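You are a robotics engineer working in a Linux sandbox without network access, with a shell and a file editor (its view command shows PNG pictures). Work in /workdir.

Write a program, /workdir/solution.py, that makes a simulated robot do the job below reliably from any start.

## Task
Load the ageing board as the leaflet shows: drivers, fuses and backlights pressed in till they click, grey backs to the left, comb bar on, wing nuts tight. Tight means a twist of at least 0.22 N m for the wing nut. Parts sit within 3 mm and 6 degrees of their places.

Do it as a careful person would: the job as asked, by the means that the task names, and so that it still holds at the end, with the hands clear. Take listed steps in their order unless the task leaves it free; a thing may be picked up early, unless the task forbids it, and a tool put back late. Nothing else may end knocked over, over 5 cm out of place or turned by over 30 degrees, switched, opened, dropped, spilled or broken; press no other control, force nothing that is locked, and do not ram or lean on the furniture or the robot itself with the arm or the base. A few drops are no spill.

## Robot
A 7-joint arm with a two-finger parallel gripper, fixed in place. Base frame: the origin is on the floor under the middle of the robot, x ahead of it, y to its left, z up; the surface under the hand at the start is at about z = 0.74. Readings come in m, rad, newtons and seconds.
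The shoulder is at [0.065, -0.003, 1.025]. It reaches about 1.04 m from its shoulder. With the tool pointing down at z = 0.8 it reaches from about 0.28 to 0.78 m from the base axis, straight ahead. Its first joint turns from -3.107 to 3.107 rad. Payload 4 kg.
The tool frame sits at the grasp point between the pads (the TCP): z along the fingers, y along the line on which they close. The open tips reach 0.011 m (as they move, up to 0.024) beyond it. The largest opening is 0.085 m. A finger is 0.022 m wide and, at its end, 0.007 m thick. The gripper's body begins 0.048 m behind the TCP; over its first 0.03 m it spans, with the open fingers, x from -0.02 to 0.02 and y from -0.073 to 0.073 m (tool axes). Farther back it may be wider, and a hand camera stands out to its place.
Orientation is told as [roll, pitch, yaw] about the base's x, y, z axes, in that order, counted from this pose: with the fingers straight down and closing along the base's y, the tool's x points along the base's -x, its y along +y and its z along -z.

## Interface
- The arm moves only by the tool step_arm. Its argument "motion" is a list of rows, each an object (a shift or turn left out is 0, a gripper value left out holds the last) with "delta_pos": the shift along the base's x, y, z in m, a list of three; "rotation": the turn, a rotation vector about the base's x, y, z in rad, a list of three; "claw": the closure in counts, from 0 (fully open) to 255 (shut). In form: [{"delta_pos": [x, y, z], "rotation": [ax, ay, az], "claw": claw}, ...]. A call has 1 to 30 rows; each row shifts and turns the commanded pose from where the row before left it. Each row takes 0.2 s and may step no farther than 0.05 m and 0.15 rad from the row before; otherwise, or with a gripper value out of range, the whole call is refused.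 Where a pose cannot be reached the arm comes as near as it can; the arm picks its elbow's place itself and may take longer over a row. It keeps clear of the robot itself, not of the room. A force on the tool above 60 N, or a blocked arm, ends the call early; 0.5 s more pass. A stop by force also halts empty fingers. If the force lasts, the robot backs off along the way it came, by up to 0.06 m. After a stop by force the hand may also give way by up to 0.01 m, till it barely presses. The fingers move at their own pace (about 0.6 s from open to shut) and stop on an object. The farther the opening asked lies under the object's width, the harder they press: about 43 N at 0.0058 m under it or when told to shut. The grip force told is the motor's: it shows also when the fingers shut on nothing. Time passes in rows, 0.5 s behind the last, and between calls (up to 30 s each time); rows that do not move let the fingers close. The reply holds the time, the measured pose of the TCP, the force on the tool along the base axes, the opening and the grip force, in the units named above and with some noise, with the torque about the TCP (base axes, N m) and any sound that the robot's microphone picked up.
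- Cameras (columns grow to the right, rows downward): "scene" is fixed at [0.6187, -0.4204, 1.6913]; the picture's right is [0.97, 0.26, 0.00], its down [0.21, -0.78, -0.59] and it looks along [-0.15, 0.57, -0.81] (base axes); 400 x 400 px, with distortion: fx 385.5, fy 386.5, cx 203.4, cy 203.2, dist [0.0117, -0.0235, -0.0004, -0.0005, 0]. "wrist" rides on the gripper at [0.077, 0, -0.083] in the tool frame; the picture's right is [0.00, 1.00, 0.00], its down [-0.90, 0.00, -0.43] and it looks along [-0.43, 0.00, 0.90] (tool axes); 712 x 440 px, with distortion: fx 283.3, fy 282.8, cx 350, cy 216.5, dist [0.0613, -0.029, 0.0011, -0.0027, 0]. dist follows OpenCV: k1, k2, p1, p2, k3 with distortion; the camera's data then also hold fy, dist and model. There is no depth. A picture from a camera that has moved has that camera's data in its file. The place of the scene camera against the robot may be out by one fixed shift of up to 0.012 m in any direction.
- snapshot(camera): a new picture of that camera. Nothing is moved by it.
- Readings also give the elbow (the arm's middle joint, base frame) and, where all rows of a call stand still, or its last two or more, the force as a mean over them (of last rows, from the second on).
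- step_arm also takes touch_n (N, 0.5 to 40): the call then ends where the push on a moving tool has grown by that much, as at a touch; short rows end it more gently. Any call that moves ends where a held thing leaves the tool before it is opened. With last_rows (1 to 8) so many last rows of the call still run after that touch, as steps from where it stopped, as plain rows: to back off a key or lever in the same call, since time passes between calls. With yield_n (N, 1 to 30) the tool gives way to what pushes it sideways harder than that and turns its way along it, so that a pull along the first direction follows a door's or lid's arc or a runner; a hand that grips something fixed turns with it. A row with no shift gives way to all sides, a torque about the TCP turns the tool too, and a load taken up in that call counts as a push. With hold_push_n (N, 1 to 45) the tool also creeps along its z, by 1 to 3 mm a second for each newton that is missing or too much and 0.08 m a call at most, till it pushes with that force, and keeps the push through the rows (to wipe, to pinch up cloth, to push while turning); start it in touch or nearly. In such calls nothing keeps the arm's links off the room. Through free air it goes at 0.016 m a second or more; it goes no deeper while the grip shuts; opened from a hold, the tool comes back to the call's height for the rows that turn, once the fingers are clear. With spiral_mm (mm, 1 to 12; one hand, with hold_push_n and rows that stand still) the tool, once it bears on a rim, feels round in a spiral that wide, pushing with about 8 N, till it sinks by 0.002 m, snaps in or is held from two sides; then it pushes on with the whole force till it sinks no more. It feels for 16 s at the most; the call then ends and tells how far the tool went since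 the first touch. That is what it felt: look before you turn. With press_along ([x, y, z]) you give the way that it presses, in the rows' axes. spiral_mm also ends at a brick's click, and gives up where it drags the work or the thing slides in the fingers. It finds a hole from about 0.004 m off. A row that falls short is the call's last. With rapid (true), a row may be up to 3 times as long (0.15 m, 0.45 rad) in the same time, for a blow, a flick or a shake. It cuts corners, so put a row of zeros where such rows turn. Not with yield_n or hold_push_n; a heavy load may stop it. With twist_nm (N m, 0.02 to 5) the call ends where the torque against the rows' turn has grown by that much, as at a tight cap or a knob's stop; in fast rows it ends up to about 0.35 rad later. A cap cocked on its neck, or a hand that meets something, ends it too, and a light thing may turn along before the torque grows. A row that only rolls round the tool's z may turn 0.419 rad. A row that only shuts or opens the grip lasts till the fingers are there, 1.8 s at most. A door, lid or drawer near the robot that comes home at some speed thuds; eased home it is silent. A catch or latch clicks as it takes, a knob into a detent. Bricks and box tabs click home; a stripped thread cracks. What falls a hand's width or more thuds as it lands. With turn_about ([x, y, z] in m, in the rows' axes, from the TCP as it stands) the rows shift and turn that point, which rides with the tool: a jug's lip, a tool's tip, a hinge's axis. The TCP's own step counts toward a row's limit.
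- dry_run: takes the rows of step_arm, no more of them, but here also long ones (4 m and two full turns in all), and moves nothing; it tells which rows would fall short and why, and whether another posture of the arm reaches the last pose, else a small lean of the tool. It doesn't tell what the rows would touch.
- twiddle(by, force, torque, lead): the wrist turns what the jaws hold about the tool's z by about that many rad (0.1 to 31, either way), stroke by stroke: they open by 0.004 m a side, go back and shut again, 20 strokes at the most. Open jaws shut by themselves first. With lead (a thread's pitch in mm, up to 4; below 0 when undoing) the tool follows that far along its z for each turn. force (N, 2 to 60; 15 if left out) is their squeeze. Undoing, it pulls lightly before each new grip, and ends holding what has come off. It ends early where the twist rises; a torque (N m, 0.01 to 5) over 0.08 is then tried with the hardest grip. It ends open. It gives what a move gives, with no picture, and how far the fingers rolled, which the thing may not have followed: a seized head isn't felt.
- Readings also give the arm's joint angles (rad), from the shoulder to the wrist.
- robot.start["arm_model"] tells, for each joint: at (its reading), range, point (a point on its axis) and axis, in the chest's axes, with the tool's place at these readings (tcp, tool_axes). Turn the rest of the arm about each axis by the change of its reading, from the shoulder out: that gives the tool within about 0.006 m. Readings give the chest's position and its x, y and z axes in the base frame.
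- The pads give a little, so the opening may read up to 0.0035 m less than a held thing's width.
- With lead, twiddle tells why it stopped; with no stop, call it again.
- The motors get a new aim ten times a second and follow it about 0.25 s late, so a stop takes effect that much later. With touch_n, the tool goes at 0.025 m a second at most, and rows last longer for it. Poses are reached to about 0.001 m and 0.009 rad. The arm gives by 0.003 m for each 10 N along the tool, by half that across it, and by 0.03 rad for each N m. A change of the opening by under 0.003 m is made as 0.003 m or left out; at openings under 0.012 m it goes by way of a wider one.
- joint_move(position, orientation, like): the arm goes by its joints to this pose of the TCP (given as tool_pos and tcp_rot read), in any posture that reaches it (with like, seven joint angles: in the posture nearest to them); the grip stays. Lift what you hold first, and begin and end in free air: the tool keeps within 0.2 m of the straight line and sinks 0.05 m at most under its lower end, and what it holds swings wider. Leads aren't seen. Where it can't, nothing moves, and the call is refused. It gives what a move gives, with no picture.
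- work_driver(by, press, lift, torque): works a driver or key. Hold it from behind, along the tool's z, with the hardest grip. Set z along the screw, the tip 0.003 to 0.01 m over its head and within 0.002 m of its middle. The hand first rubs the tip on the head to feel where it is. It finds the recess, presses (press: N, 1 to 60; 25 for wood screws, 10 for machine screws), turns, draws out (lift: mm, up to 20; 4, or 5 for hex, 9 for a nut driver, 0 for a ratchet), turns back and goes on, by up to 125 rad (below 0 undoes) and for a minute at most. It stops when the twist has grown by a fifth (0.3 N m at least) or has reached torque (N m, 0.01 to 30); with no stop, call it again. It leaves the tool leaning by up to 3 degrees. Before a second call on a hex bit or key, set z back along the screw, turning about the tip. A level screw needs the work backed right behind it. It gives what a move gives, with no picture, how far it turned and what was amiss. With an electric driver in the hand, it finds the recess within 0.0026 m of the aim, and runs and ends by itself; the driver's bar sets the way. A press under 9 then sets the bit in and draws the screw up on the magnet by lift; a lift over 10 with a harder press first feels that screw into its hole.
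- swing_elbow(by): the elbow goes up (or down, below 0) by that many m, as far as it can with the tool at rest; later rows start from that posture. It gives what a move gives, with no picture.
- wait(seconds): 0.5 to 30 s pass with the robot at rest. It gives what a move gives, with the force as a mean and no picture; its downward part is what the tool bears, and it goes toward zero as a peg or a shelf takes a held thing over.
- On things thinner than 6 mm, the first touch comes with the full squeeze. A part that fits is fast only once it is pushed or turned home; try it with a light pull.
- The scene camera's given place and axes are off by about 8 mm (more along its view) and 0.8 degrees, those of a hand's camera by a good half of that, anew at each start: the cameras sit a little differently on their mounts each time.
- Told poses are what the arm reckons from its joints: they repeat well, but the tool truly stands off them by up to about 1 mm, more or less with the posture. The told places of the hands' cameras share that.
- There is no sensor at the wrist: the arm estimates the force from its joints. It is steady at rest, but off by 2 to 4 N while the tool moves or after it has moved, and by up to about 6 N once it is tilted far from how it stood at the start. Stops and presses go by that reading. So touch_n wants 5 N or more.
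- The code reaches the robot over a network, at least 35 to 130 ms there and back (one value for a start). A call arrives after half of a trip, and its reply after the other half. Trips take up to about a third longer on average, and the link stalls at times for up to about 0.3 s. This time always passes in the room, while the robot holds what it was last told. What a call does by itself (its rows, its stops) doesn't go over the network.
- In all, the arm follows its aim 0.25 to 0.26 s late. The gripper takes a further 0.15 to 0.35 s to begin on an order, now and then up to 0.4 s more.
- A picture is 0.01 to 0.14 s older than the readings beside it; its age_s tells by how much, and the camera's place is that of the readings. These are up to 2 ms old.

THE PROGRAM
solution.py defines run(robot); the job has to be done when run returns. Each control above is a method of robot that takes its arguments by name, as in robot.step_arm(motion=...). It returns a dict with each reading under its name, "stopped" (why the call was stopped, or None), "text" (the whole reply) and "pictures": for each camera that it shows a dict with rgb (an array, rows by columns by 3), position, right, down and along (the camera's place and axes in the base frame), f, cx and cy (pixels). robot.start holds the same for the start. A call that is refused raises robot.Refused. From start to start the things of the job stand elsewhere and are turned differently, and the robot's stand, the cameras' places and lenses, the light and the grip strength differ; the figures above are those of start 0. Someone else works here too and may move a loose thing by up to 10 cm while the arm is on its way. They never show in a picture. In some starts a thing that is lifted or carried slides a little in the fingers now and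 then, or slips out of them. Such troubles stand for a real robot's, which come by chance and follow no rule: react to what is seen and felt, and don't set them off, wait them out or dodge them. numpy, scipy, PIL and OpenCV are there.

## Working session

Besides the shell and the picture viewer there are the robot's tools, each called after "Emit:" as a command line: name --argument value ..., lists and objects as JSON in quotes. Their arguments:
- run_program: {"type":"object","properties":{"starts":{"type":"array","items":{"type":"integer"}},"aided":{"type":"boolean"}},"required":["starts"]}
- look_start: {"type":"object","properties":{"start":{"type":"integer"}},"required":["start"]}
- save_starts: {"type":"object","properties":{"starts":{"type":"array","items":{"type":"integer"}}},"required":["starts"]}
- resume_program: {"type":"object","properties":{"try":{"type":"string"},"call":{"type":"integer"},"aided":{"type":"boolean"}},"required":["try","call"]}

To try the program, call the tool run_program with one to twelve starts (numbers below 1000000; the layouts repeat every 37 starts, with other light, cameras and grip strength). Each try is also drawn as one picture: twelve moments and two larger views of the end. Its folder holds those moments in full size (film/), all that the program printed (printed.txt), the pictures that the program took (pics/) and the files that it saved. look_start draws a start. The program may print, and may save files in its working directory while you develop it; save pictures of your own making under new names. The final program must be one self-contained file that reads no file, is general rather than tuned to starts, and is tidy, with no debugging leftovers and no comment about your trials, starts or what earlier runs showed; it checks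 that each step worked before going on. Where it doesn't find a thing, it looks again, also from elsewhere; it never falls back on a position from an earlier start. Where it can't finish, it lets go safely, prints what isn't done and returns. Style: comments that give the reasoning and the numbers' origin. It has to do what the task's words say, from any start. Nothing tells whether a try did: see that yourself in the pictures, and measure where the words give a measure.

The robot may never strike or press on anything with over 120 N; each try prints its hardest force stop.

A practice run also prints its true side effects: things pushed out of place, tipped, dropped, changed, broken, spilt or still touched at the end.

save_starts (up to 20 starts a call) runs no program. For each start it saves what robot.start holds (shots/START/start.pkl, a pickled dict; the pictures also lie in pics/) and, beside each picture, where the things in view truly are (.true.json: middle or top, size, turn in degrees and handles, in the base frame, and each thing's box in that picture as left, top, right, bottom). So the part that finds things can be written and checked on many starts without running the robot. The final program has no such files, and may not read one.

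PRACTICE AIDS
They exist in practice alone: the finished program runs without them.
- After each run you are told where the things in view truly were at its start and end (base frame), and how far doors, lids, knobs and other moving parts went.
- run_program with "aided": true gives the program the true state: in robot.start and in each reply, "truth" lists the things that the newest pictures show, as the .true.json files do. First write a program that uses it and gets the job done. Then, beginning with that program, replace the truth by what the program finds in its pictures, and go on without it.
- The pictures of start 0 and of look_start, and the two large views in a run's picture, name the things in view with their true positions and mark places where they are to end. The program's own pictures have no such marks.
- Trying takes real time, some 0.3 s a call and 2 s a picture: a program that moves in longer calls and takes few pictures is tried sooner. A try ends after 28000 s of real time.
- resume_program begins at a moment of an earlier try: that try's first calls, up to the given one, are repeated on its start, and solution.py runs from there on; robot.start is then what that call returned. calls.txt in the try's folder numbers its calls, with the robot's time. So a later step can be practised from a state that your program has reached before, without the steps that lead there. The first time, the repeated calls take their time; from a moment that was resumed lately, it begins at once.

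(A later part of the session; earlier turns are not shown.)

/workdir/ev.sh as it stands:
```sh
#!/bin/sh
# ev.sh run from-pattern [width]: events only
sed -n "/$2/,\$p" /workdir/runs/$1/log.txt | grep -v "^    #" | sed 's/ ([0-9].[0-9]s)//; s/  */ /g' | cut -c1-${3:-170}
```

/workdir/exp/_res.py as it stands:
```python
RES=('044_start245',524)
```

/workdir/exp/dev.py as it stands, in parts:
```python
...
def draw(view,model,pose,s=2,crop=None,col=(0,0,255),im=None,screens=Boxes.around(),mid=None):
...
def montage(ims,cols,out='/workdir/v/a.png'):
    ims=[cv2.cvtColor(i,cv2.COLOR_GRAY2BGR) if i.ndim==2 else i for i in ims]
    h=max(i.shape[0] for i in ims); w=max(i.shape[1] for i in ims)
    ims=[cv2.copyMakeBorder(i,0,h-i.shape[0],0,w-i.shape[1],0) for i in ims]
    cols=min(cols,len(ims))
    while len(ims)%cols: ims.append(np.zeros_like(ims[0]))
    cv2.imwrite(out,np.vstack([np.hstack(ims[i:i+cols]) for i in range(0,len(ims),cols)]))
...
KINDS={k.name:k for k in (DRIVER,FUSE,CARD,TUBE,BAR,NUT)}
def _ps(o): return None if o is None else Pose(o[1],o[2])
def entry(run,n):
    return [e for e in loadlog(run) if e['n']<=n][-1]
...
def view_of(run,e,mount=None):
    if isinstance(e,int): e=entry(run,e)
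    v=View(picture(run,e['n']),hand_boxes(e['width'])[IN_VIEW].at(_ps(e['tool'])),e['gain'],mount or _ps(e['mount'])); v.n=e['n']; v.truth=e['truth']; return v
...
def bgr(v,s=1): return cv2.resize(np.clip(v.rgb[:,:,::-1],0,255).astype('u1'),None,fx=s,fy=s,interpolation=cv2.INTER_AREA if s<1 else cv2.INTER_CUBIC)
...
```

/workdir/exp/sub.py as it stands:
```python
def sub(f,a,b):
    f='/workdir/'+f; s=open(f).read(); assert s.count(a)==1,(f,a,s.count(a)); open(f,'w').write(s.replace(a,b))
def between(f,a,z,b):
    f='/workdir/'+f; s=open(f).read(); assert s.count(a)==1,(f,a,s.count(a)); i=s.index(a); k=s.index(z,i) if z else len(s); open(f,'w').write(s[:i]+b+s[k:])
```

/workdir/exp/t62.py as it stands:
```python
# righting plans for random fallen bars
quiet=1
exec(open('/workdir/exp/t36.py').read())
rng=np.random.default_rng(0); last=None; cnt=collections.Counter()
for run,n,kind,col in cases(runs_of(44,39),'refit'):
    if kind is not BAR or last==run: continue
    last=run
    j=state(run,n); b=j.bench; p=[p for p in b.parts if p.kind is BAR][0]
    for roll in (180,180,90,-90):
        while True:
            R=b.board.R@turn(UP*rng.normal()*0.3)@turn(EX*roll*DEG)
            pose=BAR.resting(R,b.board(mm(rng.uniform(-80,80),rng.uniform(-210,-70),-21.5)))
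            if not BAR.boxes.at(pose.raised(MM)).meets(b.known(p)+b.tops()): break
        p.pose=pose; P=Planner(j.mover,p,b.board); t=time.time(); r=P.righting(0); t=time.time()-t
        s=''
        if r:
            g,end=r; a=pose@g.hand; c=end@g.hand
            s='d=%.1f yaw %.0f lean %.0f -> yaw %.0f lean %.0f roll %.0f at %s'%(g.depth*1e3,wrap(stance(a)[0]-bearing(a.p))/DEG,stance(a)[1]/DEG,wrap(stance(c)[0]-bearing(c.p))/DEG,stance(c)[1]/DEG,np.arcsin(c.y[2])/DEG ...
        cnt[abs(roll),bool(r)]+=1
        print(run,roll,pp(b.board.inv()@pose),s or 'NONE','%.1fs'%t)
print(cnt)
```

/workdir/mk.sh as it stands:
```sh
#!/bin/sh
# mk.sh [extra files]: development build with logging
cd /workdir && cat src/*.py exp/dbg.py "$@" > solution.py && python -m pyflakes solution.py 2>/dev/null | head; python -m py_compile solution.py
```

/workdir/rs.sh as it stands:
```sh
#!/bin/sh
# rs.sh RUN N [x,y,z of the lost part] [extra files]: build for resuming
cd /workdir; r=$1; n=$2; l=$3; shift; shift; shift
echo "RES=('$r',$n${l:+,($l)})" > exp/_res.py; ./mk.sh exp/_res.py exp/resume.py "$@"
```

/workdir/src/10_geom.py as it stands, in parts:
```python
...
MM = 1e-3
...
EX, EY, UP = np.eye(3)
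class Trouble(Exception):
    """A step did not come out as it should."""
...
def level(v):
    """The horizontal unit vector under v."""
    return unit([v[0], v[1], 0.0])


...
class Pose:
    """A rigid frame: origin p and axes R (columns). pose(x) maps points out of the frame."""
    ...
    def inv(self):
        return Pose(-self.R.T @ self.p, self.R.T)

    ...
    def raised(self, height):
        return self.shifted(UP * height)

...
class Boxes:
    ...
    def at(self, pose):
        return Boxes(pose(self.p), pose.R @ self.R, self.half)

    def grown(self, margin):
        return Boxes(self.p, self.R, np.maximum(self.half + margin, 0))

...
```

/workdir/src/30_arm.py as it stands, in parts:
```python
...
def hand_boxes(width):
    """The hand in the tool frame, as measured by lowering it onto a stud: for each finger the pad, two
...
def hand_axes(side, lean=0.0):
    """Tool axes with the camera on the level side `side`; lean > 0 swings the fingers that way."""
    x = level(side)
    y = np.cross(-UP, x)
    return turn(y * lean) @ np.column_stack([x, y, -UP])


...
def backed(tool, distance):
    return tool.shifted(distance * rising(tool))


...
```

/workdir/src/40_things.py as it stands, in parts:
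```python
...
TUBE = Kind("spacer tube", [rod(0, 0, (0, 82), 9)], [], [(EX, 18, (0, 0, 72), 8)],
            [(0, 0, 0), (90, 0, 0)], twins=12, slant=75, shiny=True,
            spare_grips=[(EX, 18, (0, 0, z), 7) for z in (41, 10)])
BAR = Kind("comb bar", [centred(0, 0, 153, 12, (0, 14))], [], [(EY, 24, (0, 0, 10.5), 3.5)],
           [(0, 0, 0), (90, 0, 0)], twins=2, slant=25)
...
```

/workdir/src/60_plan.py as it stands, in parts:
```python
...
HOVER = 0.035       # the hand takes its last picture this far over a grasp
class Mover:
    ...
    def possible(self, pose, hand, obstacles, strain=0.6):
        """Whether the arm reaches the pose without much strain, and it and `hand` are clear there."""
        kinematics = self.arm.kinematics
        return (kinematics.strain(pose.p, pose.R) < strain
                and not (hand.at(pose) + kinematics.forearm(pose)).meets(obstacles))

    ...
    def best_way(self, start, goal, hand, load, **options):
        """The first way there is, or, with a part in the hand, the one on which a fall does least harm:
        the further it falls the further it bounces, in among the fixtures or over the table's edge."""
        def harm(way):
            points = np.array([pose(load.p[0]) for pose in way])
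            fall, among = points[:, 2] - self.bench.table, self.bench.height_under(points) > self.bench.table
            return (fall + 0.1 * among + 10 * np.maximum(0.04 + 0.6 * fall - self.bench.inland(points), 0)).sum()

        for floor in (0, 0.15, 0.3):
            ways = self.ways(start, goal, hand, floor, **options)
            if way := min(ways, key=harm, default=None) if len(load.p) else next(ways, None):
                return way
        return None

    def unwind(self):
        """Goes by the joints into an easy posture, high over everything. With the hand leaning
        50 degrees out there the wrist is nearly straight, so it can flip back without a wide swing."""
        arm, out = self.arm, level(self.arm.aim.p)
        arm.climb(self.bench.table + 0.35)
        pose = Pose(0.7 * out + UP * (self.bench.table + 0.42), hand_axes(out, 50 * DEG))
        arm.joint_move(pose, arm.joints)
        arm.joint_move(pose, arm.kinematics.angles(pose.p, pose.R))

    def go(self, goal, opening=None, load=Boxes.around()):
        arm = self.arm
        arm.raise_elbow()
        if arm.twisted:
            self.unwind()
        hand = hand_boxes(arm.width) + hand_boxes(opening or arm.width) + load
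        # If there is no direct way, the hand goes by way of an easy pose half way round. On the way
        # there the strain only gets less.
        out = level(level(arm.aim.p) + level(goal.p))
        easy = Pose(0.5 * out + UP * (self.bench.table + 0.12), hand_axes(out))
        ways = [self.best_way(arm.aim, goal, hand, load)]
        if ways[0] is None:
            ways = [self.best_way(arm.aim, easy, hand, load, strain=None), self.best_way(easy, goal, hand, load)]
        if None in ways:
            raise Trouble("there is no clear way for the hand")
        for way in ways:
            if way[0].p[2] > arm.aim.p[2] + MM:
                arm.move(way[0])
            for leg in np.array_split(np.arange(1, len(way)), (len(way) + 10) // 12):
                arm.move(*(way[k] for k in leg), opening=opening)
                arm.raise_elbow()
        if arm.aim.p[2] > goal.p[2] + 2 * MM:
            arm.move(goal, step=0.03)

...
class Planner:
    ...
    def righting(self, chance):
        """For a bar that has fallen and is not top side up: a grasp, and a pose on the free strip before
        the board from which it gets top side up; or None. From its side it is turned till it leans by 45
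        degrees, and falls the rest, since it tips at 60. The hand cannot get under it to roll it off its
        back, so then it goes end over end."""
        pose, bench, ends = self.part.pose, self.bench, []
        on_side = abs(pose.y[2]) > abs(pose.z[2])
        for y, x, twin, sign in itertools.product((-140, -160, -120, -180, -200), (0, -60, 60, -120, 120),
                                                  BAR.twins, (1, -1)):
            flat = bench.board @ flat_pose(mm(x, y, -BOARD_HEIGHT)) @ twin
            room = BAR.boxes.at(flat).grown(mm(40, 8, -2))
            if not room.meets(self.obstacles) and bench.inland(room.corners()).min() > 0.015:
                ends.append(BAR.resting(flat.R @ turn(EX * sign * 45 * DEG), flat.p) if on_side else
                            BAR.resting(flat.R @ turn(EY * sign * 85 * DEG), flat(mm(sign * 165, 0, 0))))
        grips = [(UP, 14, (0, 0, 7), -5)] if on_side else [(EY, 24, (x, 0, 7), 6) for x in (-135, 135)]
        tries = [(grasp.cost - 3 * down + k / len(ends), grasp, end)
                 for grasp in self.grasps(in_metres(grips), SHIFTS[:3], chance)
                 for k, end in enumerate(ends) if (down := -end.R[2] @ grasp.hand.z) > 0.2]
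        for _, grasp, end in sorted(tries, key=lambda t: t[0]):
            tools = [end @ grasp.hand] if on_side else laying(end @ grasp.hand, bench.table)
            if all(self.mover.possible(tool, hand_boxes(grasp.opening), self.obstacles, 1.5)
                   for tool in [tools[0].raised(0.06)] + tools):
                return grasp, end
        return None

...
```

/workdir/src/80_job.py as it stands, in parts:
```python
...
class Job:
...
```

```bash
cd /workdir && grep -l "no clear way" runs/0[3-9]*/log.txt; cat > /tmp/e.py <<'E'
exec(open('/workdir/exp/sub.py').read())
f='src/60_plan.py'
sub(f,"""    def unwind(self):
""","""    def route(self, start, goal, hand, load):
        \"\"\"The ways to take one after the other, or None. If there is no direct way, the hand goes by way
        of an easy pose half way round. On the way there the strain only gets less.\"\"\"
        if way := self.best_way(start, goal, hand, load):
            return [way]
        out = level(level(start.p) + level(goal.p))
        easy = Pose(0.5 * out + UP * (self.bench.table + 0.12), hand_axes(out))
        ways = [self.best_way(start, easy, hand, load, strain=None), self.best_way(easy, goal, hand, load)]
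        return None if None in ways else ways

    def unwind(self):
""")
between(f,"""        hand = hand_boxes(arm.width) + hand_boxes(opening or arm.width) + load
""","""            raise Trouble("there is no clear way""","""        ways = self.route(arm.aim, goal, hand_boxes(arm.width) + hand_boxes(opening or arm.width), load)
        if ways is None:
""")
sub(f,"ways = self.ways(start, goal, hand, floor, **options)","ways = self.ways(start, goal, hand + load, floor, **options)")
sub(f,"""            if all(self.mover.possible(tool, hand_boxes(grasp.opening), self.obstacles, 1.5)
                   for tool in [tools[0].raised(0.06)] + tools):
                return grasp, end
""","""            hand, load = hand_boxes(grasp.opening), BAR.boxes.at(grasp.hand.inv()).grown(6 * MM)
            if (all(self.mover.possible(tool, hand, self.obstacles, 1.5) for tool in [tools[0].raised(0.06)] + tools)
                    and self.mover.route(backed(pose @ grasp.hand, HOVER), tools[0].raised(0.04), hand, load)):
                return grasp, end
""")
E
python /tmp/e.py; cat exp/sub.py; sed -n 48,92p src/60_plan.py; python exp/t62.py > /tmp/t62.txt; grep "NONE\|Counter" /tmp/t62.txt; awk '{print $NF}' /tmp/t62.txt | sort -n | tail -5
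```

```text
runs/031_start13/log.txt
runs/031_start4/log.txt
runs/047_start243/log.txt
runs/050_start245/log.txt
def sub(f,a,b):
    f='/workdir/'+f; s=open(f).read(); assert s.count(a)==1,(f,a,s.count(a)); open(f,'w').write(s.replace(a,b))
def between(f,a,z,b):
    f='/workdir/'+f; s=open(f).read(); assert s.count(a)==1,(f,a,s.count(a)); i=s.index(a); k=s.index(z,i) if z else len(s); open(f,'w').write(s[:i]+b+s[k:])
            ways = self.ways(start, goal, hand + load, floor, **options)
            if way := min(ways, key=harm, default=None) if len(load.p) else next(ways, None):
                return way
        return None

    def route(self, start, goal, hand, load):
        """The ways to take one after the other, or None. If there is no direct way, the hand goes by way
        of an easy pose half way round. On the way there the strain only gets less."""
        if way := self.best_way(start, goal, hand, load):
            return [way]
        out = level(level(start.p) + level(goal.p))
        easy = Pose(0.5 * out + UP * (self.bench.table + 0.12), hand_axes(out))
        ways = [self.best_way(start, easy, hand, load, strain=None), self.best_way(easy, goal, hand, load)]
        return None if None in ways else ways

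    def unwind(self):
        """Goes by the joints into an easy posture, high over everything. With the hand leaning
        50 degrees out there the wrist is nearly straight, so it can flip back without a wide swing."""
        arm, out = self.arm, level(self.arm.aim.p)
        arm.climb(self.bench.table + 0.35)
        pose = Pose(0.7 * out + UP * (self.bench.table + 0.42), hand_axes(out, 50 * DEG))
        arm.joint_move(pose, arm.joints)
        arm.joint_move(pose, arm.kinematics.angles(pose.p, pose.R))

    def go(self, goal, opening=None, load=Boxes.around()):
        arm = self.arm
        arm.raise_elbow()
        if arm.twisted:
            self.unwind()
        ways = self.route(arm.aim, goal, hand_boxes(arm.width) + hand_boxes(opening or arm.width), load)
        if ways is None:
            raise Trouble("there is no clear way for the hand")
        for way in ways:
            if way[0].p[2] > arm.aim.p[2] + MM:
                arm.move(way[0])
            for leg in np.array_split(np.arange(1, len(way)), (len(way) + 10) // 12):
                arm.move(*(way[k] for k in leg), opening=opening)
                arm.raise_elbow()
        if arm.aim.p[2] > goal.p[2] + 2 * MM:
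            arm.move(goal, step=0.03)

    def rise(self):
        """Draws the fingers up from where they are, by more than the deepest holder's 25 mm."""
        self.arm.move(backed(self.arm.aim, HOVER), step=0.013)

044_start207 180 [  60.4 -197.9   -7.3] [  3.5   0.  180. ] NONE 0.4s
Counter({(90, True): 48, (180, True): 47, (180, False): 1})
0.9s
0.9s
1.0s
1.0s
1})
```

```bash
cd /workdir; ./rs.sh 044_start245 524 "" exp/x_side.py; cat exp/resume.py; grep -n "#56[0-9] " runs/044_start207/log.txt | cut -c1-140
```

```text
# resume harness: RES=(run, picture number) must be defined before this file
def _ps(o): return None if o is None else Pose(o[1],o[2])
_K=Kinematics(pickle.load(open('/workdir/shots/%d/start.pkl'%(int(RES[0].split('start')[1])%37),'rb')))
Kinematics.__init__=lambda s,x:s.__dict__.update(_K.__dict__)
def _survey(self):
    e=[e for e in pickle.load(open(f'/workdir/runs/{RES[0]}/log.pkl','rb')) if e['n']<=RES[1]][-1]; b=self.bench
    b.board,b.plate,b.rack,b.leaflet=map(_ps,e['fix']); b.table=e['table']; b.rim=ConvexHull(e['rim']); b.zone_colours=e['zones']
    b.specks,b.speck_colours=e['specks'][0].astype(float),e['specks'][1].astype(int)
    KINDS={k.name:k for k in (DRIVER,FUSE,CARD,TUBE,BAR,NUT)}
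    for name,col,pose,f in e['parts']:
        p=Part(KINDS[name],col,_ps(pose)); p.fitted=f; p.measured=f or p.kind in (DRIVER,BAR,NUT); b.parts.append(p)
        if p.pose is None and len(RES)>2: p.likely=pose_with(np.eye(3),p.kind.middle,mm(*RES[2]))
    self.mount=_ps(e['mount']); self.gain=e['gain']
    note('== white driver')
Eyes.survey=_survey
_ldr=Job.load
def _ldr2(self,slot):
    if any(p.fitted and p.kind is slot.kind and span(p.pose.p-(self.bench.board@slot.pose).p)<0.01 for p in self.bench.parts):
        self.undone.remove(slot.name); return True
    return _ldr(self,slot)
Job.load=_ldr2
831:    #560 2 t=1080 p=[400.7 167.4 836.8] e=[ 0.2 -0.2 -0.8] er=[0.1 0.1 0.2] F=[ 0.66  1.48 -1.01] Tz=0.24 w=2.9 
832:    #561 6 t=1081 p=[400.2 166.  872.3] e=[-0.3 -0.5 -0.3] er=[-0.   0.1  0.2] F=[ 0.99  1.12 -1.33] Tz=0.25 w=2.9 
833:    #562 4 t=1083 p=[400.5 165.9 882.1] e=[ 0.  -0.5 -0.4] er=[-0.   0.1  0.1] F=[ 0.8   0.98 -1.04] Tz=0.27 w=2.9 
834:    #563 12 t=1085 p=[534.9  72.1 884.5] e=[-40.8  79.9   8.3] er=[0.6 0.  0. ] F=[ 0.2  0.5 -0.6] Tz=0.13 w=0.0 ['stopped in row 6: the
839:    #564 2 t=1086 p=[534.8  72.2 884.3] e=[-0.1  0.1 -0.2] er=[0. 0. 0.] F=[ 0.34  0.47 -0.44] Tz=0.14 w=0.0 
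840:    #565 2 t=1087 p=[534.8  72.2 884.3] e=[-0.1  0.1 -0.2] er=[0. 0. 0.] F=[ 0.31  0.48 -0.45] Tz=0.13 w=14.1 
841:    #566 6 t=1089 p=[534.8  71.4 919.5] e=[-0.1  0.2  0. ] er=[ 0.  -0.1  0. ] F=[ 0.28  1.34 -0.65] Tz=0.04 w=14.1 
844:    #567 7 t=1091 p=[476.6 145.8 888.1] e=[-0.2 -0.1 -0.3] er=[0.1 0.1 0.1] F=[ 0.33  1.86 -1.29] Tz=0.26 w=84.8 
845:    #568 picture
846:    #569 8 t=1093 p=[586.5  81.4 888.7] e=[0.  0.1 0.3] er=[0.1 0.1 0.1] F=[ 1.17  0.73 -0.86] Tz=0.23 w=84.8 
850:  match #568 orange backlight g=1 n=0 score 0.05 [527.5  71.8 742.6] [-1.2  1.8 -0.3]  (0.2s)
851:  match #568 orange backlight g=20 n=164 score 0.49 [506.6 144.8 757.7] [ 0.1 39.  90.1]  (1.4s)
852:  match #568 orange backlight g=120 n=0 score 0.85 [506.5 144.8 757.5] [ 0.  39.  89.8]  (3.7s)
```

Emit:
resume_program --try "044_start245" --call 524

```text
start 245: the program ran to its end; ended at 1147 s after 113 calls; force stops 0; side effects: none; picture: runs/051_start245/film.png
truly, at the start (base frame, m): blue comb bar middle [0.352, 0.22, 0.747], turned 128.0 degrees; silver spacer tube middle [0.754, 0.168, 0.785], turned -45.0 degrees; silver spacer tube middle [0.811, 0.111, 0.785], turned -45.0 degrees; white plug-in backlight middle [0.282, 0.524, 0.786], turned -45.0 degrees; white plug-in backlight middle [0.291, 0.621, 0.786], turned -45.0 degrees; white plug-in backlight middle [0.277, 0.423, 0.786], turned -45.0 degrees; green plug-in backlight middle [0.185, 0.515, 0.786], turned -45.0 degrees; green plug-in backlight middle [0.383, 0.529, 0.786], turned -45.0 degrees; green plug-in backlight middle [0.236, 0.57, 0.786], turned -45.0 degrees; orange plug-in backlight middle [0.337, 0.575, 0.786], turned -45.0 degrees; orange plug-in backlight middle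 [0.33, 0.476, 0.786], turned -45.0 degrees; orange plug-in backlight middle [0.231, 0.469, 0.786], turned -45.0 degrees; green driver block middle [0.453, 0.229, 0.747], turned -170.0 degrees; orange driver block middle [0.627, 0.081, 0.751], turned -30.0 degrees; white driver block middle [0.515, 0.052, 0.747], turned -87.0 degrees; purple fuse middle [0.668, 0.102, 0.757], turned -45.0 degrees
truly, at the end (base frame, m): blue comb bar middle [0.537, 0.324, 0.851], turned -45.0 degrees; silver spacer tube middle [0.437, 0.422, 0.803], turned -45.0 degrees; silver spacer tube middle [0.635, 0.225, 0.803], turned -75.0 degrees; white plug-in backlight middle [0.481, 0.378, 0.807], turned -45.0 degrees; white plug-in backlight middle [0.499, 0.361, 0.806], turned -45.0 degrees; white plug-in backlight middle [0.462, 0.397, 0.807], turned -45.0 degrees; green plug-in backlight middle [0.536, 0.323, 0.806], turned -45.0 degrees; green plug-in backlight middle [0.518, 0.342, 0.806], turned -45.0 degrees; green plug-in backlight middle [0.554, 0.305, 0.806], turned -45.0 degrees; orange plug-in backlight middle [0.609, 0.25, 0.806], turned -45.0 degrees; orange plug-in backlight middle [0.572, 0.287, 0.806], turned -45.0 degrees; orange plug-in backlight middle [0.591, 0.268, 0.806], turned -45.0 degrees; green driver block middle [0.484, 0.296, 0.779], turned -45.0 degrees; orange driver block middle [0.54, 0.241, 0.779], turned -45.0 degrees; white driver block middle [0.429, 0.351, 0.779], turned -45.0 degrees; purple fuse middle [0.454, 0.326, 0.775], turned -45.0 degrees
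Not done: left wing nut, right wing nut
```

```bash
cd /workdir && ./ev.sh 051_start245 "best" 170 | grep "plan\|PRINT\|ENTER"; cat > exp/x_stop.py <<'E'
# stop the job at the first tube
_adv9=Job.advance
def _adv92(self,part,slot,chance,stir):
    if part.kind is TUBE: raise KeyboardInterrupt
    return _adv9(self,part,slot,chance,stir)
Job.advance=_adv92
_w9=Job.work
def _w92(s):
    try: _w9(s)
    except KeyboardInterrupt: pass
Job.work=_w92
E
./rs.sh 044_start207 568 "510,100,757" exp/x_stop.py
```

```text
 ENTER blue comb bar [ 785.5 -228.7 751.8] [-15.1 0. 90. ]
 plan comb bar w=14/20 d=5.5 yaw 2 lean 15 roll 0 -> stage yaw -71 lean 21 at [400. 188. 749.] tilt 45
 ENTER blue comb bar [402.7 190.7 739.8] [134.9 0. 0. ]
 plan comb bar w=24/34 d=6.2 yaw -70 lean -5 roll 0 -> HOME yaw -76 lean -5 at [536. 324. 843.] tilt 0
PRINT At the comb bar: the comb bar is not all the way down.
 ENTER blue comb bar [599.2 262.5 860.7] [135.2 5.2 -0.7]
 plan comb bar w=24/34 d=6.1 yaw -68 lean 5 roll 0 -> HOME yaw -76 lean -0 at [536. 324. 843.] tilt 0
PRINT Not done: left wing nut, right wing nut
```

Emit:
resume_program --try "044_start207" --call 568

```text
start 207: the program ran to its end; ended at 3428 s after 798 calls; force stops 0; side effects: none; picture: runs/052_start207/film.png
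truly, at the start (base frame, m): blue comb bar middle [0.355, -0.121, 0.747], turned -95.0 degrees; silver spacer tube middle [0.552, -0.415, 0.785], turned -90.0 degrees; silver spacer tube middle [0.552, -0.495, 0.785], turned -90.0 degrees; white plug-in backlight middle [0.47, 0.171, 0.786], turned -90.0 degrees; white plug-in backlight middle [0.545, 0.234, 0.786], turned -90.0 degrees; white plug-in backlight middle [0.395, 0.104, 0.786], turned -90.0 degrees; green plug-in backlight middle [0.395, 0.234, 0.786], turned -90.0 degrees; green plug-in backlight middle [0.545, 0.104, 0.786], turned -90.0 degrees; green plug-in backlight middle [0.47, 0.236, 0.786], turned -90.0 degrees; orange plug-in backlight middle [0.545, 0.169, 0.786], turned -90.0 degrees; orange plug-in backlight middle [0.47, 0.104, 0.786], turned -90.0 degrees; orange plug-in backlight middle [0.395, 0.169, 0.786], turned -90.0 degrees; green driver block middle [0.46, -0.556, 0.749], turned -173.0 degrees; orange driver block middle [0.531, -0.607, 0.747], turned 80.0 degrees; white driver block middle [0.599, -0.187, 0.747], turned 27.0 degrees; purple fuse middle [0.445, -0.4, 0.757], turned -90.0 degrees
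truly, at the end (base frame, m): blue comb bar middle [0.355, -0.121, 0.747], turned -95.0 degrees; silver spacer tube middle [0.552, -0.415, 0.785], turned -90.0 degrees; silver spacer tube middle [0.552, -0.495, 0.785], turned -90.0 degrees; white plug-in backlight middle [0.508, -0.072, 0.806], turned -90.0 degrees; white plug-in backlight middle [0.508, -0.098, 0.806], turned -90.0 degrees; white plug-in backlight middle [0.508, -0.046, 0.806], turned -90.0 degrees; green plug-in backlight middle [0.508, -0.15, 0.806], turned -90.0 degrees; green plug-in backlight middle [0.508, -0.123, 0.806], turned -90.0 degrees; green plug-in backlight middle [0.508, -0.176, 0.807], turned -90.0 degrees; orange plug-in backlight middle [0.508, -0.254, 0.807], turned -90.0 degrees; orange plug-in backlight middle [0.508, -0.202, 0.806], turned -90.0 degrees; orange plug-in backlight middle [0.507, -0.228, 0.806], turned -90.0 degrees; green driver block middle [0.452, -0.133, 0.779], turned -91.0 degrees; orange driver block middle [0.452, -0.211, 0.779], turned -90.0 degrees; white driver block middle [0.452, -0.055, 0.779], turned -90.0 degrees; purple fuse middle [0.452, -0.091, 0.775], turned -90.0 degrees
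Not done: left spacer tube, right spacer tube, comb bar, left wing nut, right wing nut
```

```bash
cd /workdir; ls runs | tail -3; ./ev.sh 052_start207 "orange backlight 2" 170 | grep "ENTER\|drag\|plan back\|PRINT\|==" | sed -n 1,120p | cut -c1-120
```

```text
050_start245
051_start245
052_start207
== orange backlight 2
 drag ('[515.8 43.2 781.4] [ 75.3 3.1 -168.4]', array([ 8., 30., 0.])) (11.0s)
 ENTER orange backlight [507.2 144.5 757.7] [ 0.3 42. 90.4]
 drag ('[535.2 53.5 772.7] [120. 0. 180.]', array([-11., 19., 0.]))
 ENTER orange backlight [506.4 148.5 757.9] [-0. 43.3 89.7]
 drag ('[471.4 62.7 781.6] [ 119.7 -3.1 -168.4]', array([14., 8., 0.])) (11.8s)
 ENTER orange backlight [498. 149. 758.1] [10.9 44.7 89.9]
 drag ('[515. 145.6 781.7] [ 79.2 -40.1 -151. ]', array([ -0., -20., 0.]))
 ENTER orange backlight [495.3 146.9 758. ] [14.4 45.8 89.4]
 drag ('[542.9 76.7 772.6] [ 75. 0. 180.]', array([-18., 5., 0.]))
 ENTER orange backlight [505. 151. 757.5] [ 2.6 42.4 89.7]
 drag ('[536.6 57.4 768.8] [120. 0. 180.]', array([-10., 17., 0.])) (10.6s)
 ENTER orange backlight [505.6 168.3 758. ] [ 0.4 43.6 90.1]
 drag ('[508.6 64. 779.9] [ 75. 0. 180.]', array([ 5., 19., 0.])) (13.5s)
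 ENTER orange backlight [507.2 179.6 757.5] [ 0.1 41.4 90.1]
 drag ('[534.8 139.5 771. ] [-75.3 11.6 176.9]', array([-15., -4., 0.]))
 ENTER orange backlight [502.4 178.6 759. ] [-0.1 49.9 89.7]
 plan backlight w=3/14 d=5.9 yaw 75 lean -31 roll 40 -> stage yaw 90 lean -25 at [536. 415. 762.] tilt 90 (11.3s)
PRINT At the orange backlight 2: the backlight is the other way round.
 ENTER orange backlight [506.7 178.6 757.4] [ 0.1 37.7 90.4]
 drag ('[495.7 71.4 782.5] [ 149.4 -10.4 -173.9]', array([ 8., 14., 0.])) (11.3s)
 ENTER orange backlight [507.3 183.6 756.9] [-0.1 41.6 90.1]
 drag ('[471.6 128.9 781.3] [ 104.5 -6. -169.6]', array([15., 4., 0.]))
 ENTER orange backlight [507. 184. 757.7] [ 0.2 41.5 90.2]
 drag ('[533.2 134.5 773. ] [-105. 0. -180.]', array([-15., 4., 0.])) (28.0s)
 ENTER orange backlight [501.6 186. 759.3] [ 0.3 51.4 90.3]
 plan backlight w=3/14 d=3.9 yaw 73 lean -25 roll 39 -> stage yaw 90 lean -20 at [536. 415. 762.] tilt 90 (11.8s)
PRINT At the orange backlight 2: the backlight is the other way round.
 ENTER orange backlight [507.4 185.5 757.6] [ 0.1 42. 90.1]
 drag ('[507.4 188. 793.9] [ -0. 0. 180.]', array([ -0., -103., 0.])) (14.3s)
 ENTER orange backlight [506.1 185.6 756.3] [-0.3 37. 89.6]
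 drag ('[468. 139.1 781.8] [-49.2 -40.1 151. ]', array([14., 8., 0.])) (11.0s)
 ENTER orange backlight [507. 185.4 757.6] [ 0.2 41.5 90.2]
 drag ('[508.4 82. 782. ] [ 89.7 -11.6 -176.9]', array([ 0., 20., 0.]))
 ENTER orange backlight [507.6 202.5 757.8] [-0.3 41.9 90.1]
 drag ('[425.2 69.2 776.3] [ 54.5 30.6 160. ]', array([10., 17., 0.]))
 ENTER orange backlight [507.1 202.9 757.5] [-0.6 41.7 89.7]
 drag ('[450.2 131. 771.8] [ 101.7 -34.6 -169.4]', array([18., 5., 0.]))
 ENTER orange backlight [506.5 202.6 757.1] [-0.3 38.1 89.7]
 drag ('[536.4 132.8 769.4] [-105. 0. -180.]', array([-15., 4., 0.]))
 ENTER orange backlight [510.2 204.8 758.8] [-8.9 47.1 90.3]
 plan backlight w=3/14 d=4.0 yaw 65 lean -32 roll 43 -> stage yaw 93 lean -25 at [536. 415. 762.] tilt 90
 drag ('[503.5 213.8 793.8] [ -0. 0. 180.]', array([ -0., -120., 0.]))
 ENTER orange backlight [507.2 194.5 758.6] [178.6 -41.7 -90.2]
 drag ('[533.8 136. 773.9] [-120. 0. -180.]', array([-14., 8., 0.])) (11.1s)
 ENTER orange backlight [504.8 197.3 758.4] [-2.8 48.1 90.1]
 plan backlight w=3/14 d=1.9 yaw 70 lean -26 roll 42 -> stage yaw 91 lean -20 at [536. 415. 762.] tilt 90 (10.0s)
PRINT At the orange backlight 2: the backlight is the other way round.
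 ENTER orange backlight [509.1 196.1 758.1] [-6. 43.1 90. ]
 drag ('[517.9 212.8 782.5] [ 74.4 10.4 173.9]', array([ -5., -18., 0.])) (13.6s)
 ENTER orange backlight [507.4 195.5 757.2] [-0.6 41.8 89.7]
 drag ('[509.1 215.4 779.5] [-60. 0. 144.]', array([ 10., -16., 0.])) (13.6s)
 ENTER orange backlight [509.5 194.5 758.2] [-6. 43.8 90.3]
 drag ('[523. 204.9 780. ] [ 120. 48. -180.]', array([-14., -8., 0.])) (12.6s)
 ENTER orange backlight [507.2 194.1 757.3] [ 0.2 41.6 90.2]
 drag ('[472.7 133.5 783. ] [ 102.7 -20.6 -167.4]', array([15., 4., 0.]))
 ENTER orange backlight [507.1 194.4 757.7] [ 0.2 41.5 90.3]
 drag ('[537.6 140.1 771.1] [-105.6 8.5 171.5]', array([-18., 5., 0.])) (13.9s)
 ENTER orange backlight [509.7 196.5 757.8] [-5.8 43. 90.2]
 drag ('[507.8 215.7 779.6] [-60. 0. 144.]', array([ 11., -19., 0.])) (13.2s)
 ENTER orange backlight [523.2 186.4 763.2] [ 21.4 90. 123.5]
 plan backlight w=3/14 d=10.0 yaw 63 lean 5 roll 0 -> stage yaw -60 lean 5 at [729. 129. 762.] tilt 90 (13.5s)
PRINT At the orange backlight 2: a move was stopped: stopped in row 5: the held thing left the tool; the commanded pose 
 ENTER orange backlight [544.5 170.3 743.6] [179.9 -0.4 -1.3]
 drag None
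PRINT At the orange backlight 2: the orange backlight 2 cannot be gripped where it lies.
== orange backlight 3
 plan backlight w=3/14 d=10.9 yaw -17 lean 0 roll 0 -> HOME yaw 26 lean -0 at [ 508. -254. 763.] tilt 0
== orange backlight 2
 ENTER orange backlight [523.6 188.1 763.2] [-40.4 90. 61.7]
 plan backlight w=3/14 d=11.0 yaw 62 lean -5 roll -0 -> stage yaw -60 lean -5 at [729. 129. 762.] tilt 90 (16.3s)
 ENTER orange backlight [729.3 130. 758.7] [ 44.4 90. -88.7]
 plan backlight w=3/14 d=10.8 yaw -64 lean 55 roll 0 -> HOME yaw -155 lean -35 at [ 508. -228. 763.] tilt 0
== left spacer tube
PRINT Not done: left spacer tube, right spacer tube, comb bar, left wing nut, right wing nut
```

```bash
cd /workdir && cat src/70_eyes.py | sed -n 150,305p; grep -n "other way round" -B12 runs/052_start207/log.txt | grep "picture\|in_hand" | cut -c1-200; cat exp/t47.py
```

```text
        return score, pose

    def sightings(self, views, part, point):
        """What the views may show at the point, as (score, pose, part); the quickest tests come first."""
        bench, size = self.bench, part.kind.radius + 0.1
        images = functools.cache(lambda some: [bench.evidence(view, some) for view in views])
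        bench.map_specks(views, flat_pose(point), size, size)
        if part.likely and span(part.likely(part.kind.middle) - point) < 0.01:
            yaws = range(0, 180, 15) if part.kind is NUT else [0]       # a nut may have turned on its stud
            yield *self.match(views, images(part), part, [part.likely @ Pose(R=turn(UP * a * DEG)) for a in yaws]), part
        # Any of the missing parts, lying flat on a heap of specks of its colour.
        for other in {(p.kind, p.colour): p for p in [*bench.parts, part] if p.pose is None}.values():
            for heap in [h for h in bench.heaps(other) if span(h.mean(0) - point) < other.kind.radius + 0.01][:1]:
                long_way = bearing(np.linalg.eigh(np.cov(heap[:, :2].T))[1][:, 1])
                guesses = other.kind.lying(bench.under(heap.mean(0)), long_way)
                yield *self.match(views, images(other), other, guesses, heap), other
        # The part itself, further off or propped up on something.
        for spots in bench.glimpses(views, images(part), part, point)[:3]:
            guesses = bench.tumbled(views, images(part), part.kind, spots)[:100]
            flat = part.kind.lying(bench.under(guesses[0](part.kind.middle)), bearing(guesses[0].z))
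            yield *self.match(views, images(part), part, flat + guesses), part

    def examine(self, part, point, side=0):
        """Looks closely at a point where the part may be, and enters whichever missing part is there.
        The right model mostly scores over 0.7 and a wrong one under 0.5; a doubtful case gets a
        second look from another side."""
        heights, views = np.array([0.17, 0.21, 0.26, 0.32]) + max(0, part.kind.radius - 0.09), []
        for more, enough in ((0, 0.7), (70, 0.58)):
            sides = sorted(range(-120, 121, 40), key=lambda s: abs(wrap((s - side - more) * DEG)))
            views += self.look(point, self.TRIPLE, heights, sides=sides, part=part)
            best = (0, None, None)
            for score, pose, other in self.sightings(views, part, point) if views else ():
                if other.kind is not DRIVER or lamp_colour(colour_at(views, pose([DRIVER.middle]))) == other.colour:
                    best = max(best, (score, other, pose), key=lambda sighting: sighting[0])
                if best[0] > 0.8:
                    break
            score, other, pose = best
            if score > enough:
                return self.bench.enter(other, pose)
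            if score < 0.35:
                break
            point = pose(other.kind.middle)

    def leads(self, part, tried):
        """Points at which the part may be, the best first: where it is likely to be, then the heaps of
        specks of its colour. A heap counts for less if it is far from there, if it has been looked at
        before, or if it is on the board, where most are glare."""
        likely, worths = part.likely(part.kind.middle) if part.likely else None, {}
        for heap in self.bench.heaps(part):
            point = heap.mean(0) + 7 * MM * UP
            worths[np.log(min(len(heap), 2000 * part.kind.radius)) - 2 * (point[2] > self.bench.table + 0.02)
                   - (0 if likely is None else 10 * span(point - likely))
                   - 2 * sum(span(point - other) < 0.03 for other in tried)] = point
        return [likely] * bool(part.likely) + [worths[worth] for worth in sorted(worths, reverse=True)]

    def find(self, part):
        """Follows the leads to a part; then it maps the whole table again, from nearer and from other
        places, and follows them from other sides."""
        tried = []
        for height, shift, side in ((None, None, 0), (0.36, (0.03, 0.03), -70), (0.28, (-0.06, -0.03), 70),
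                                    (0.28, (0.1, 0.08), -30)):
            if part.pose is None and height:
                self.map_table(self.scan(height, shift))
            first = len(tried)
            while part.pose is None and len(tried) < first + 4:
                points = [p for p in self.leads(part, tried) if all(span(p - t) > 0.015 for t in tried[first:])]
                if not points:
                    break
                tried.append(points[0])
                self.examine(part, points[0], side)
        return part.pose is not None

    # Measuring from one picture.

    def refit(self, view, part):
        """The part's pose and the share of its outline that the view bears out. One picture tells
        little about depth and tilt, so these are held to what is known; only in its holder may a
        part lean either way on its foot."""
        kind, pose, screens = part.kind, part.pose, self.bench.known(part)
        pivot, axes, swing, guesses = kind.middle, np.eye(3), (0.3, 0.3, 0.7), [pose]
        if kind is BAR:
            guesses.append(centred_bar([view], pose, screens))
        elif kind.play and not part.measured:
            pivot, axes, swing = np.zeros(3), pose.R, (kind.play / 2, 0.1, 1)
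            guesses += [pose @ Pose(R=turn(EX * lean * kind.play * DEG)) for lean in (-1, 1)]
        return max((fit_pose([view], kind.model, guess, (1.5, 1.5, 0.4), swing, (8, 5, 3, 2), pivot, axes,
                             screens=screens) for guess in guesses), key=lambda f: f[1])

    def confirm(self, part):
        """Whether a part that has just been let go is seen in its pose: from here, or on a closer look."""
        pose, part.measured = part.pose, True
        if self.refit(self.shoot(), part)[1] > 0.4:
            return True
        part.doubt(pose)
        return self.find(part) and np.linalg.norm(part.middle - pose(part.kind.middle)) < 3 * MM

    def board_near(self, view, slot, load):
        """The board's pose as it looks from here. This takes out the arm's own error, which is up
        to 1 mm and changes with its posture."""
        bench = self.bench
        pose, share = fit_pose([view], BOARD.model, bench.board, (1, 1, 0.5), (0.05, 0.05, 0.15), (5, 3, 2),
                               slot.pose.p * [1, 1, 0], screens=load + bench.placed(), spacing=5)
        return pose if share > 0.4 else bench.board

    @staticmethod
    def edge_on(view, pose, pads, pressed):
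        """Corrects the pose of a backlight that is held by its faces. It shows only as a strip, and only
        the strip's lower end tells whether it has moved. Of a clear move, up to 6 mm are put down to
        a slide, unless it has been pressed; the rest to a turn between the pads."""
        corner = pose(mm(19 * np.sign(pose.x @ (view.pose.p - pads)), 0, 8))
        outwards = unit(np.cross(pose.y, corner - view.pose.p))
        outwards *= -np.sign(outwards @ pose.z)
        steps = np.arange(-12, 15, 0.2) * MM
        colours = view.sample(view.pixels(corner + steps[:, None] * outwards)[None], view.rgb)[0]
        drops = (colours[:-8] - colours[8:]) @ unit(colours[0])
        drops *= np.cumsum(np.cumsum(drops > 30) > 0) < 12      # the first real edge, and not one behind it
        if drops.max() < 30:
            return pose
        beyond = steps[drops.argmax() + 4]
        slid = min(beyond / -outwards[2], 6 * MM) * (beyond > MM and not pressed)
        angle = (beyond + slid * outwards[2]) / (np.cross(pose.y, corner - pads) @ outwards)
        return pose.raised(-slid).turned(pose.y * angle, pads)

    def in_hand(self, view, kind, held, first, pressed=False):
        """The held part's pose in the tool frame. It can have slid down between the pads at any time
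        since it was taken with the tool at `first`. Only a press can also have pushed it up, or turned
        it between them. The greater the change, the better it has to fit the picture."""
        if kind is BAR:     # its ends are out of view, and its sides alone tell nothing new
            return held
        tool = self.arm.pose
        pads = tool([0, 0, tip_reach(self.arm.width) - 5 * MM])
        sight = unit(pads - view.pose.p)

        def fitted(slid=0, up=UP, turned=0):
            # Beside the dark pads an edge can seem 1 px off, which in depth would make 5 mm. So the fit
            # hardly moves the part along the line of sight, and near misses count as hits.
            guess = (tool @ held).shifted(-slid * MM * up).turned(tool.y * turned * DEG, pads)
            axes = np.column_stack([np.cross(tool.y, sight), tool.y, sight])
            pose, share = fit_pose([view], kind.model, guess, (0.8, 0.3, 0.3), (0.4, 2 if turned else 0.8, 0.3),
                                   (4, 3, 3), guess.inv()(pads), axes, tolerance=1.8)
            share -= (0.04 + 0.1 * (up @ sight) ** 16 + 0.01 * abs(slid)) * (slid != 0)
            return share - (0.15 + 0.005 * abs(turned)) * (turned != 0), pose

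        if kind is CARD and abs(held.y[1]) > 0.9 and max(held.z[2], tool.z[2]) < -0.96:
            return tool.inv() @ self.edge_on(view, fitted()[1], pads, pressed)
        ups = [rising(tool), tool.R @ first.R.T @ rising(first)]
        ups = [*ups, unit(sum(ups))] if ups[0] @ ups[1] < 0.9 else ups[:1]
        slides = [(0, UP)] + list(itertools.product((3, 6, 9), ups)) + [(-3, ups[0]), (-6, ups[0])] * pressed
        fits = [fitted(*slide, turned) for slide in slides for turned in ((0, -7, 7, -14, 14) if pressed else (0,))]
        pose = max([(0.3, tool @ held)] + fits, key=lambda f: f[0])[1]
        if kind is CARD:        # in the hand nothing hides its tab, which tells which way round it is
            shares = [fit_pose([view], kind.model, pose @ flip, (0.1,) * 3, (0.1,) * 3, (2,), wary=True)[1]
                      for flip in kind.flips]
            if max(shares) > max(shares[0] + 0.06, 0.7):
                pose = pose @ kind.flips[np.argmax(shares)]
        return tool.inv() @ pose
244-    #148 picture
252-    #155 picture
254-  in_hand #155 foot d(tool)=[-84.1  -0.4  39.3] rot [ -76.     0.3 -162.9] share 0.90/0.92  (0.0s)
380-    #235 picture
388-    #242 picture
390-  in_hand #242 foot d(tool)=[-87.1  -0.5  32.2] rot [ -61.5   -0.2 -168.7] share 0.91/0.91  (0.0s)
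650-    #406 picture
659-    #414 picture
661-  in_hand #414 foot d(tool)=[-87.1  -0.6  31.9] rot [   0.4 -179.6   -0.4] share 0.89/0.91  (0.1s)
# t47.py run n...: in-hand pictures, raw and with the held part (after in_hand) and board overlay
exec(open('/workdir/exp/dev.py').read())
run=sys.argv[1]; ims=[]; ims2=[]
for n in map(int,sys.argv[2:]):
    e=entry(run,n); v=view_of(run,e); kind=KINDS[e['held'][0]]; j=state(run,n)
    P=_ps(e['tool'])@_ps(e['held'][1]); s=4
    im=bgr(v,s); raw=im.copy()
    draw(v,BOARD.model,j.bench.board,s=s,im=im,col=(0,255,255),screens=kind.boxes.at(P))
    c=(v.pixels(P(kind.middle*0.7))*s).astype(int)
    draw(v,kind.model,P,s=s,im=im)
    cr=lambda a:a[max(0,c[1]-220):c[1]+220,max(0,c[0]-150):c[0]+150]
    ims.append(cr(raw)); ims2.append(cr(im))
montage(ims+ims2,len(ims))
```

```bash
cd /workdir && ls runs/052_start207/pics | wc -l; cat > exp/t73.py <<'E'
exec(open('/workdir/exp/dev.py').read())
run=sys.argv[1]; ims=[]
for n in map(int,sys.argv[2:]):
    e=entry(run,n); v=view_of(run,e); s=2; im=bgr(v,s)
    if e['held']:
        kind=KINDS[e['held'][0]]; draw(v,kind.model,_ps(e['tool'])@_ps(e['held'][1]),s=s,im=im)
    ims.append(im[200:820,400:1000])
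montage(ims,3)
E
python exp/t73.py 052_start207 148 155 242; sed -n 225,256p runs/052_start207/log.txt | cut -c1-170
```

```text
368
  examine for orange backlight at [492. 133. 757.]
    #135 5 t=1553 p=[524.  136.5 854.7] e=[-0.  -0.   0.1] er=[ 0.1  0.1 -0.1] F=[-0.29  0.14 -0.13] Tz=0.05 w=0.0 
    #136 10 t=1556 p=[451.7 145.  871.5] e=[0.7 0.5 0.2] er=[-0.2 -0.1 -0.2] F=[0.47 0.79 0.01] Tz=0.21 w=85.1 
    #137 10 t=1558 p=[407.2 188.9 837.9] e=[ 0.3  0.  -0.2] er=[ 0.1  0.  -0.2] F=[ 0.16  1.87 -1.16] Tz=0.08 w=85.1 
    #138 picture
    #139 7 t=1560 p=[504.6 135.8 838. ] e=[ 0.  -0.6 -0.1] er=[ 0.1  0.  -0.1] F=[ 1.1   0.83 -0.1 ] Tz=0.03 w=85.1 
    #140 picture
    #141 4 t=1562 p=[504.5 136.2 858.2] e=[-0.1 -0.1  0.1] er=[ 0.1  0.  -0.2] F=[0.33 1.35 0.18] Tz=0.14 w=85.1 
    #142 7 t=1564 p=[446.9  41.9 858.4] e=[0.3 0.  0.3] er=[ 0.1  0.  -0.2] F=[1.31 0.04 0.06] Tz=0.23 w=85.1 
    #143 4 t=1565 p=[446.8  41.8 838.3] e=[ 0.2 -0.1  0.2] er=[0.1 0.  0.3] F=[ 1.53  0.32 -0.98] Tz=0.23 w=85.1 
    #144 picture
  match #138 orange backlight g=1 n=0 score 0.12 [489.7 175.8 761.9] [ 6.6 38.1 93.7]  (0.1s)
  match #138 orange backlight g=20 n=109 score 0.12 [506.6 178.8 761.4] [-179.8   -8.   -98. ]  (0.6s)
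  match #138 orange backlight g=120 n=0 score 0.88 [502.4 178.6 759. ] [-0.1 49.9 89.7]  (2.7s)
  ENTER orange backlight [502.4 178.6 759. ] [-0.1 49.9 89.7] (0.0s)
  plan backlight w=3/14 d=5.9 yaw 75 lean -31 roll 40 -> stage yaw 90 lean -25 at [536. 415. 762.] tilt 90 (11.3s)
    #145 10 t=1585 p=[405.4  60.7 826.1] e=[-0.3 -0.1 -0.1] er=[0.1 0.3 0.2] F=[ 2.07 -0.39 -0.63] Tz=-0.17 w=14.1 
    #146 10 t=1587 p=[455.9 134.6 823.8] e=[-0.   0.3 -0.5] er=[ 0.   0.2 -0.1] F=[ 3.84 -0.77 -0.7 ] Tz=0.1 w=14.1 
    #147 4 t=1589 p=[456.3 134.2 814. ] e=[ 0.4 -0.1 -0.3] er=[ 0.   0.2 -0.1] F=[ 4.05 -0.55 -1.3 ] Tz=0.09 w=14.1 
    #148 picture
  refit #148 backlight share 0.84 moved [-0.6  0.2 -0. ] rot [-0.  -0.1 -0.1]  (0.0s)
    #149 4 t=1590 p=[461.2 134.3 806. ] e=[-0.5 -0.3 -0.6] er=[ 0.  -0.3 -0.1] F=[ 3.3  -0.59 -1.2 ] Tz=0.01 w=14.1 
    #150 7{'touch_n': 12} t=1592 p=[478.5 134.5 787.4] e=[ 0.9 -0.1 -0.1] er=[ 0.  -0.3 -0.1] F=[ 4.2  0.1 -0.7] Tz=-0.02 w=14.1 
    #151 2 t=1593 p=[478.5 134.5 787.4] e=[ 0.9 -0.1 -0.1] er=[-0.1 -0.2 -0.1] F=[ 4.29  0.11 -0.62] Tz=-0.02 w=2.9 
    #152 6 t=1595 p=[454.8 134.5 814.1] e=[-0.2 -0.1 -0.1] er=[-0.2  0.1  0. ] F=[ 2.51  1.47 -1.83] Tz=-0.22 w=2.9 
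    #153 5 t=1597 p=[455.1 134.1 894.4] e=[ 0.1 -0.4  0.2] er=[-0.1 -0.   0. ] F=[ 2.43  0.77 -0.85] Tz=-0.37 w=2.9 
    #154 16 t=1601 p=[561.3 378.1 838.6] e=[ 0.2 -0.3  0.1] er=[ 0.1 -0.2  0.2] F=[ 1.64  0.73 -1.6 ] Tz=0.02 w=2.9 
    #155 picture
    #in
  in_hand #155 foot d(tool)=[-84.1  -0.4  39.3] rot [ -76.     0.3 -162.9] share 0.90/0.92  (0.0s)
  !! Job.set_down: Trouble('the backlight is the other way round')
PRINT At the orange backlight 2: the backlight is the other way round.
```

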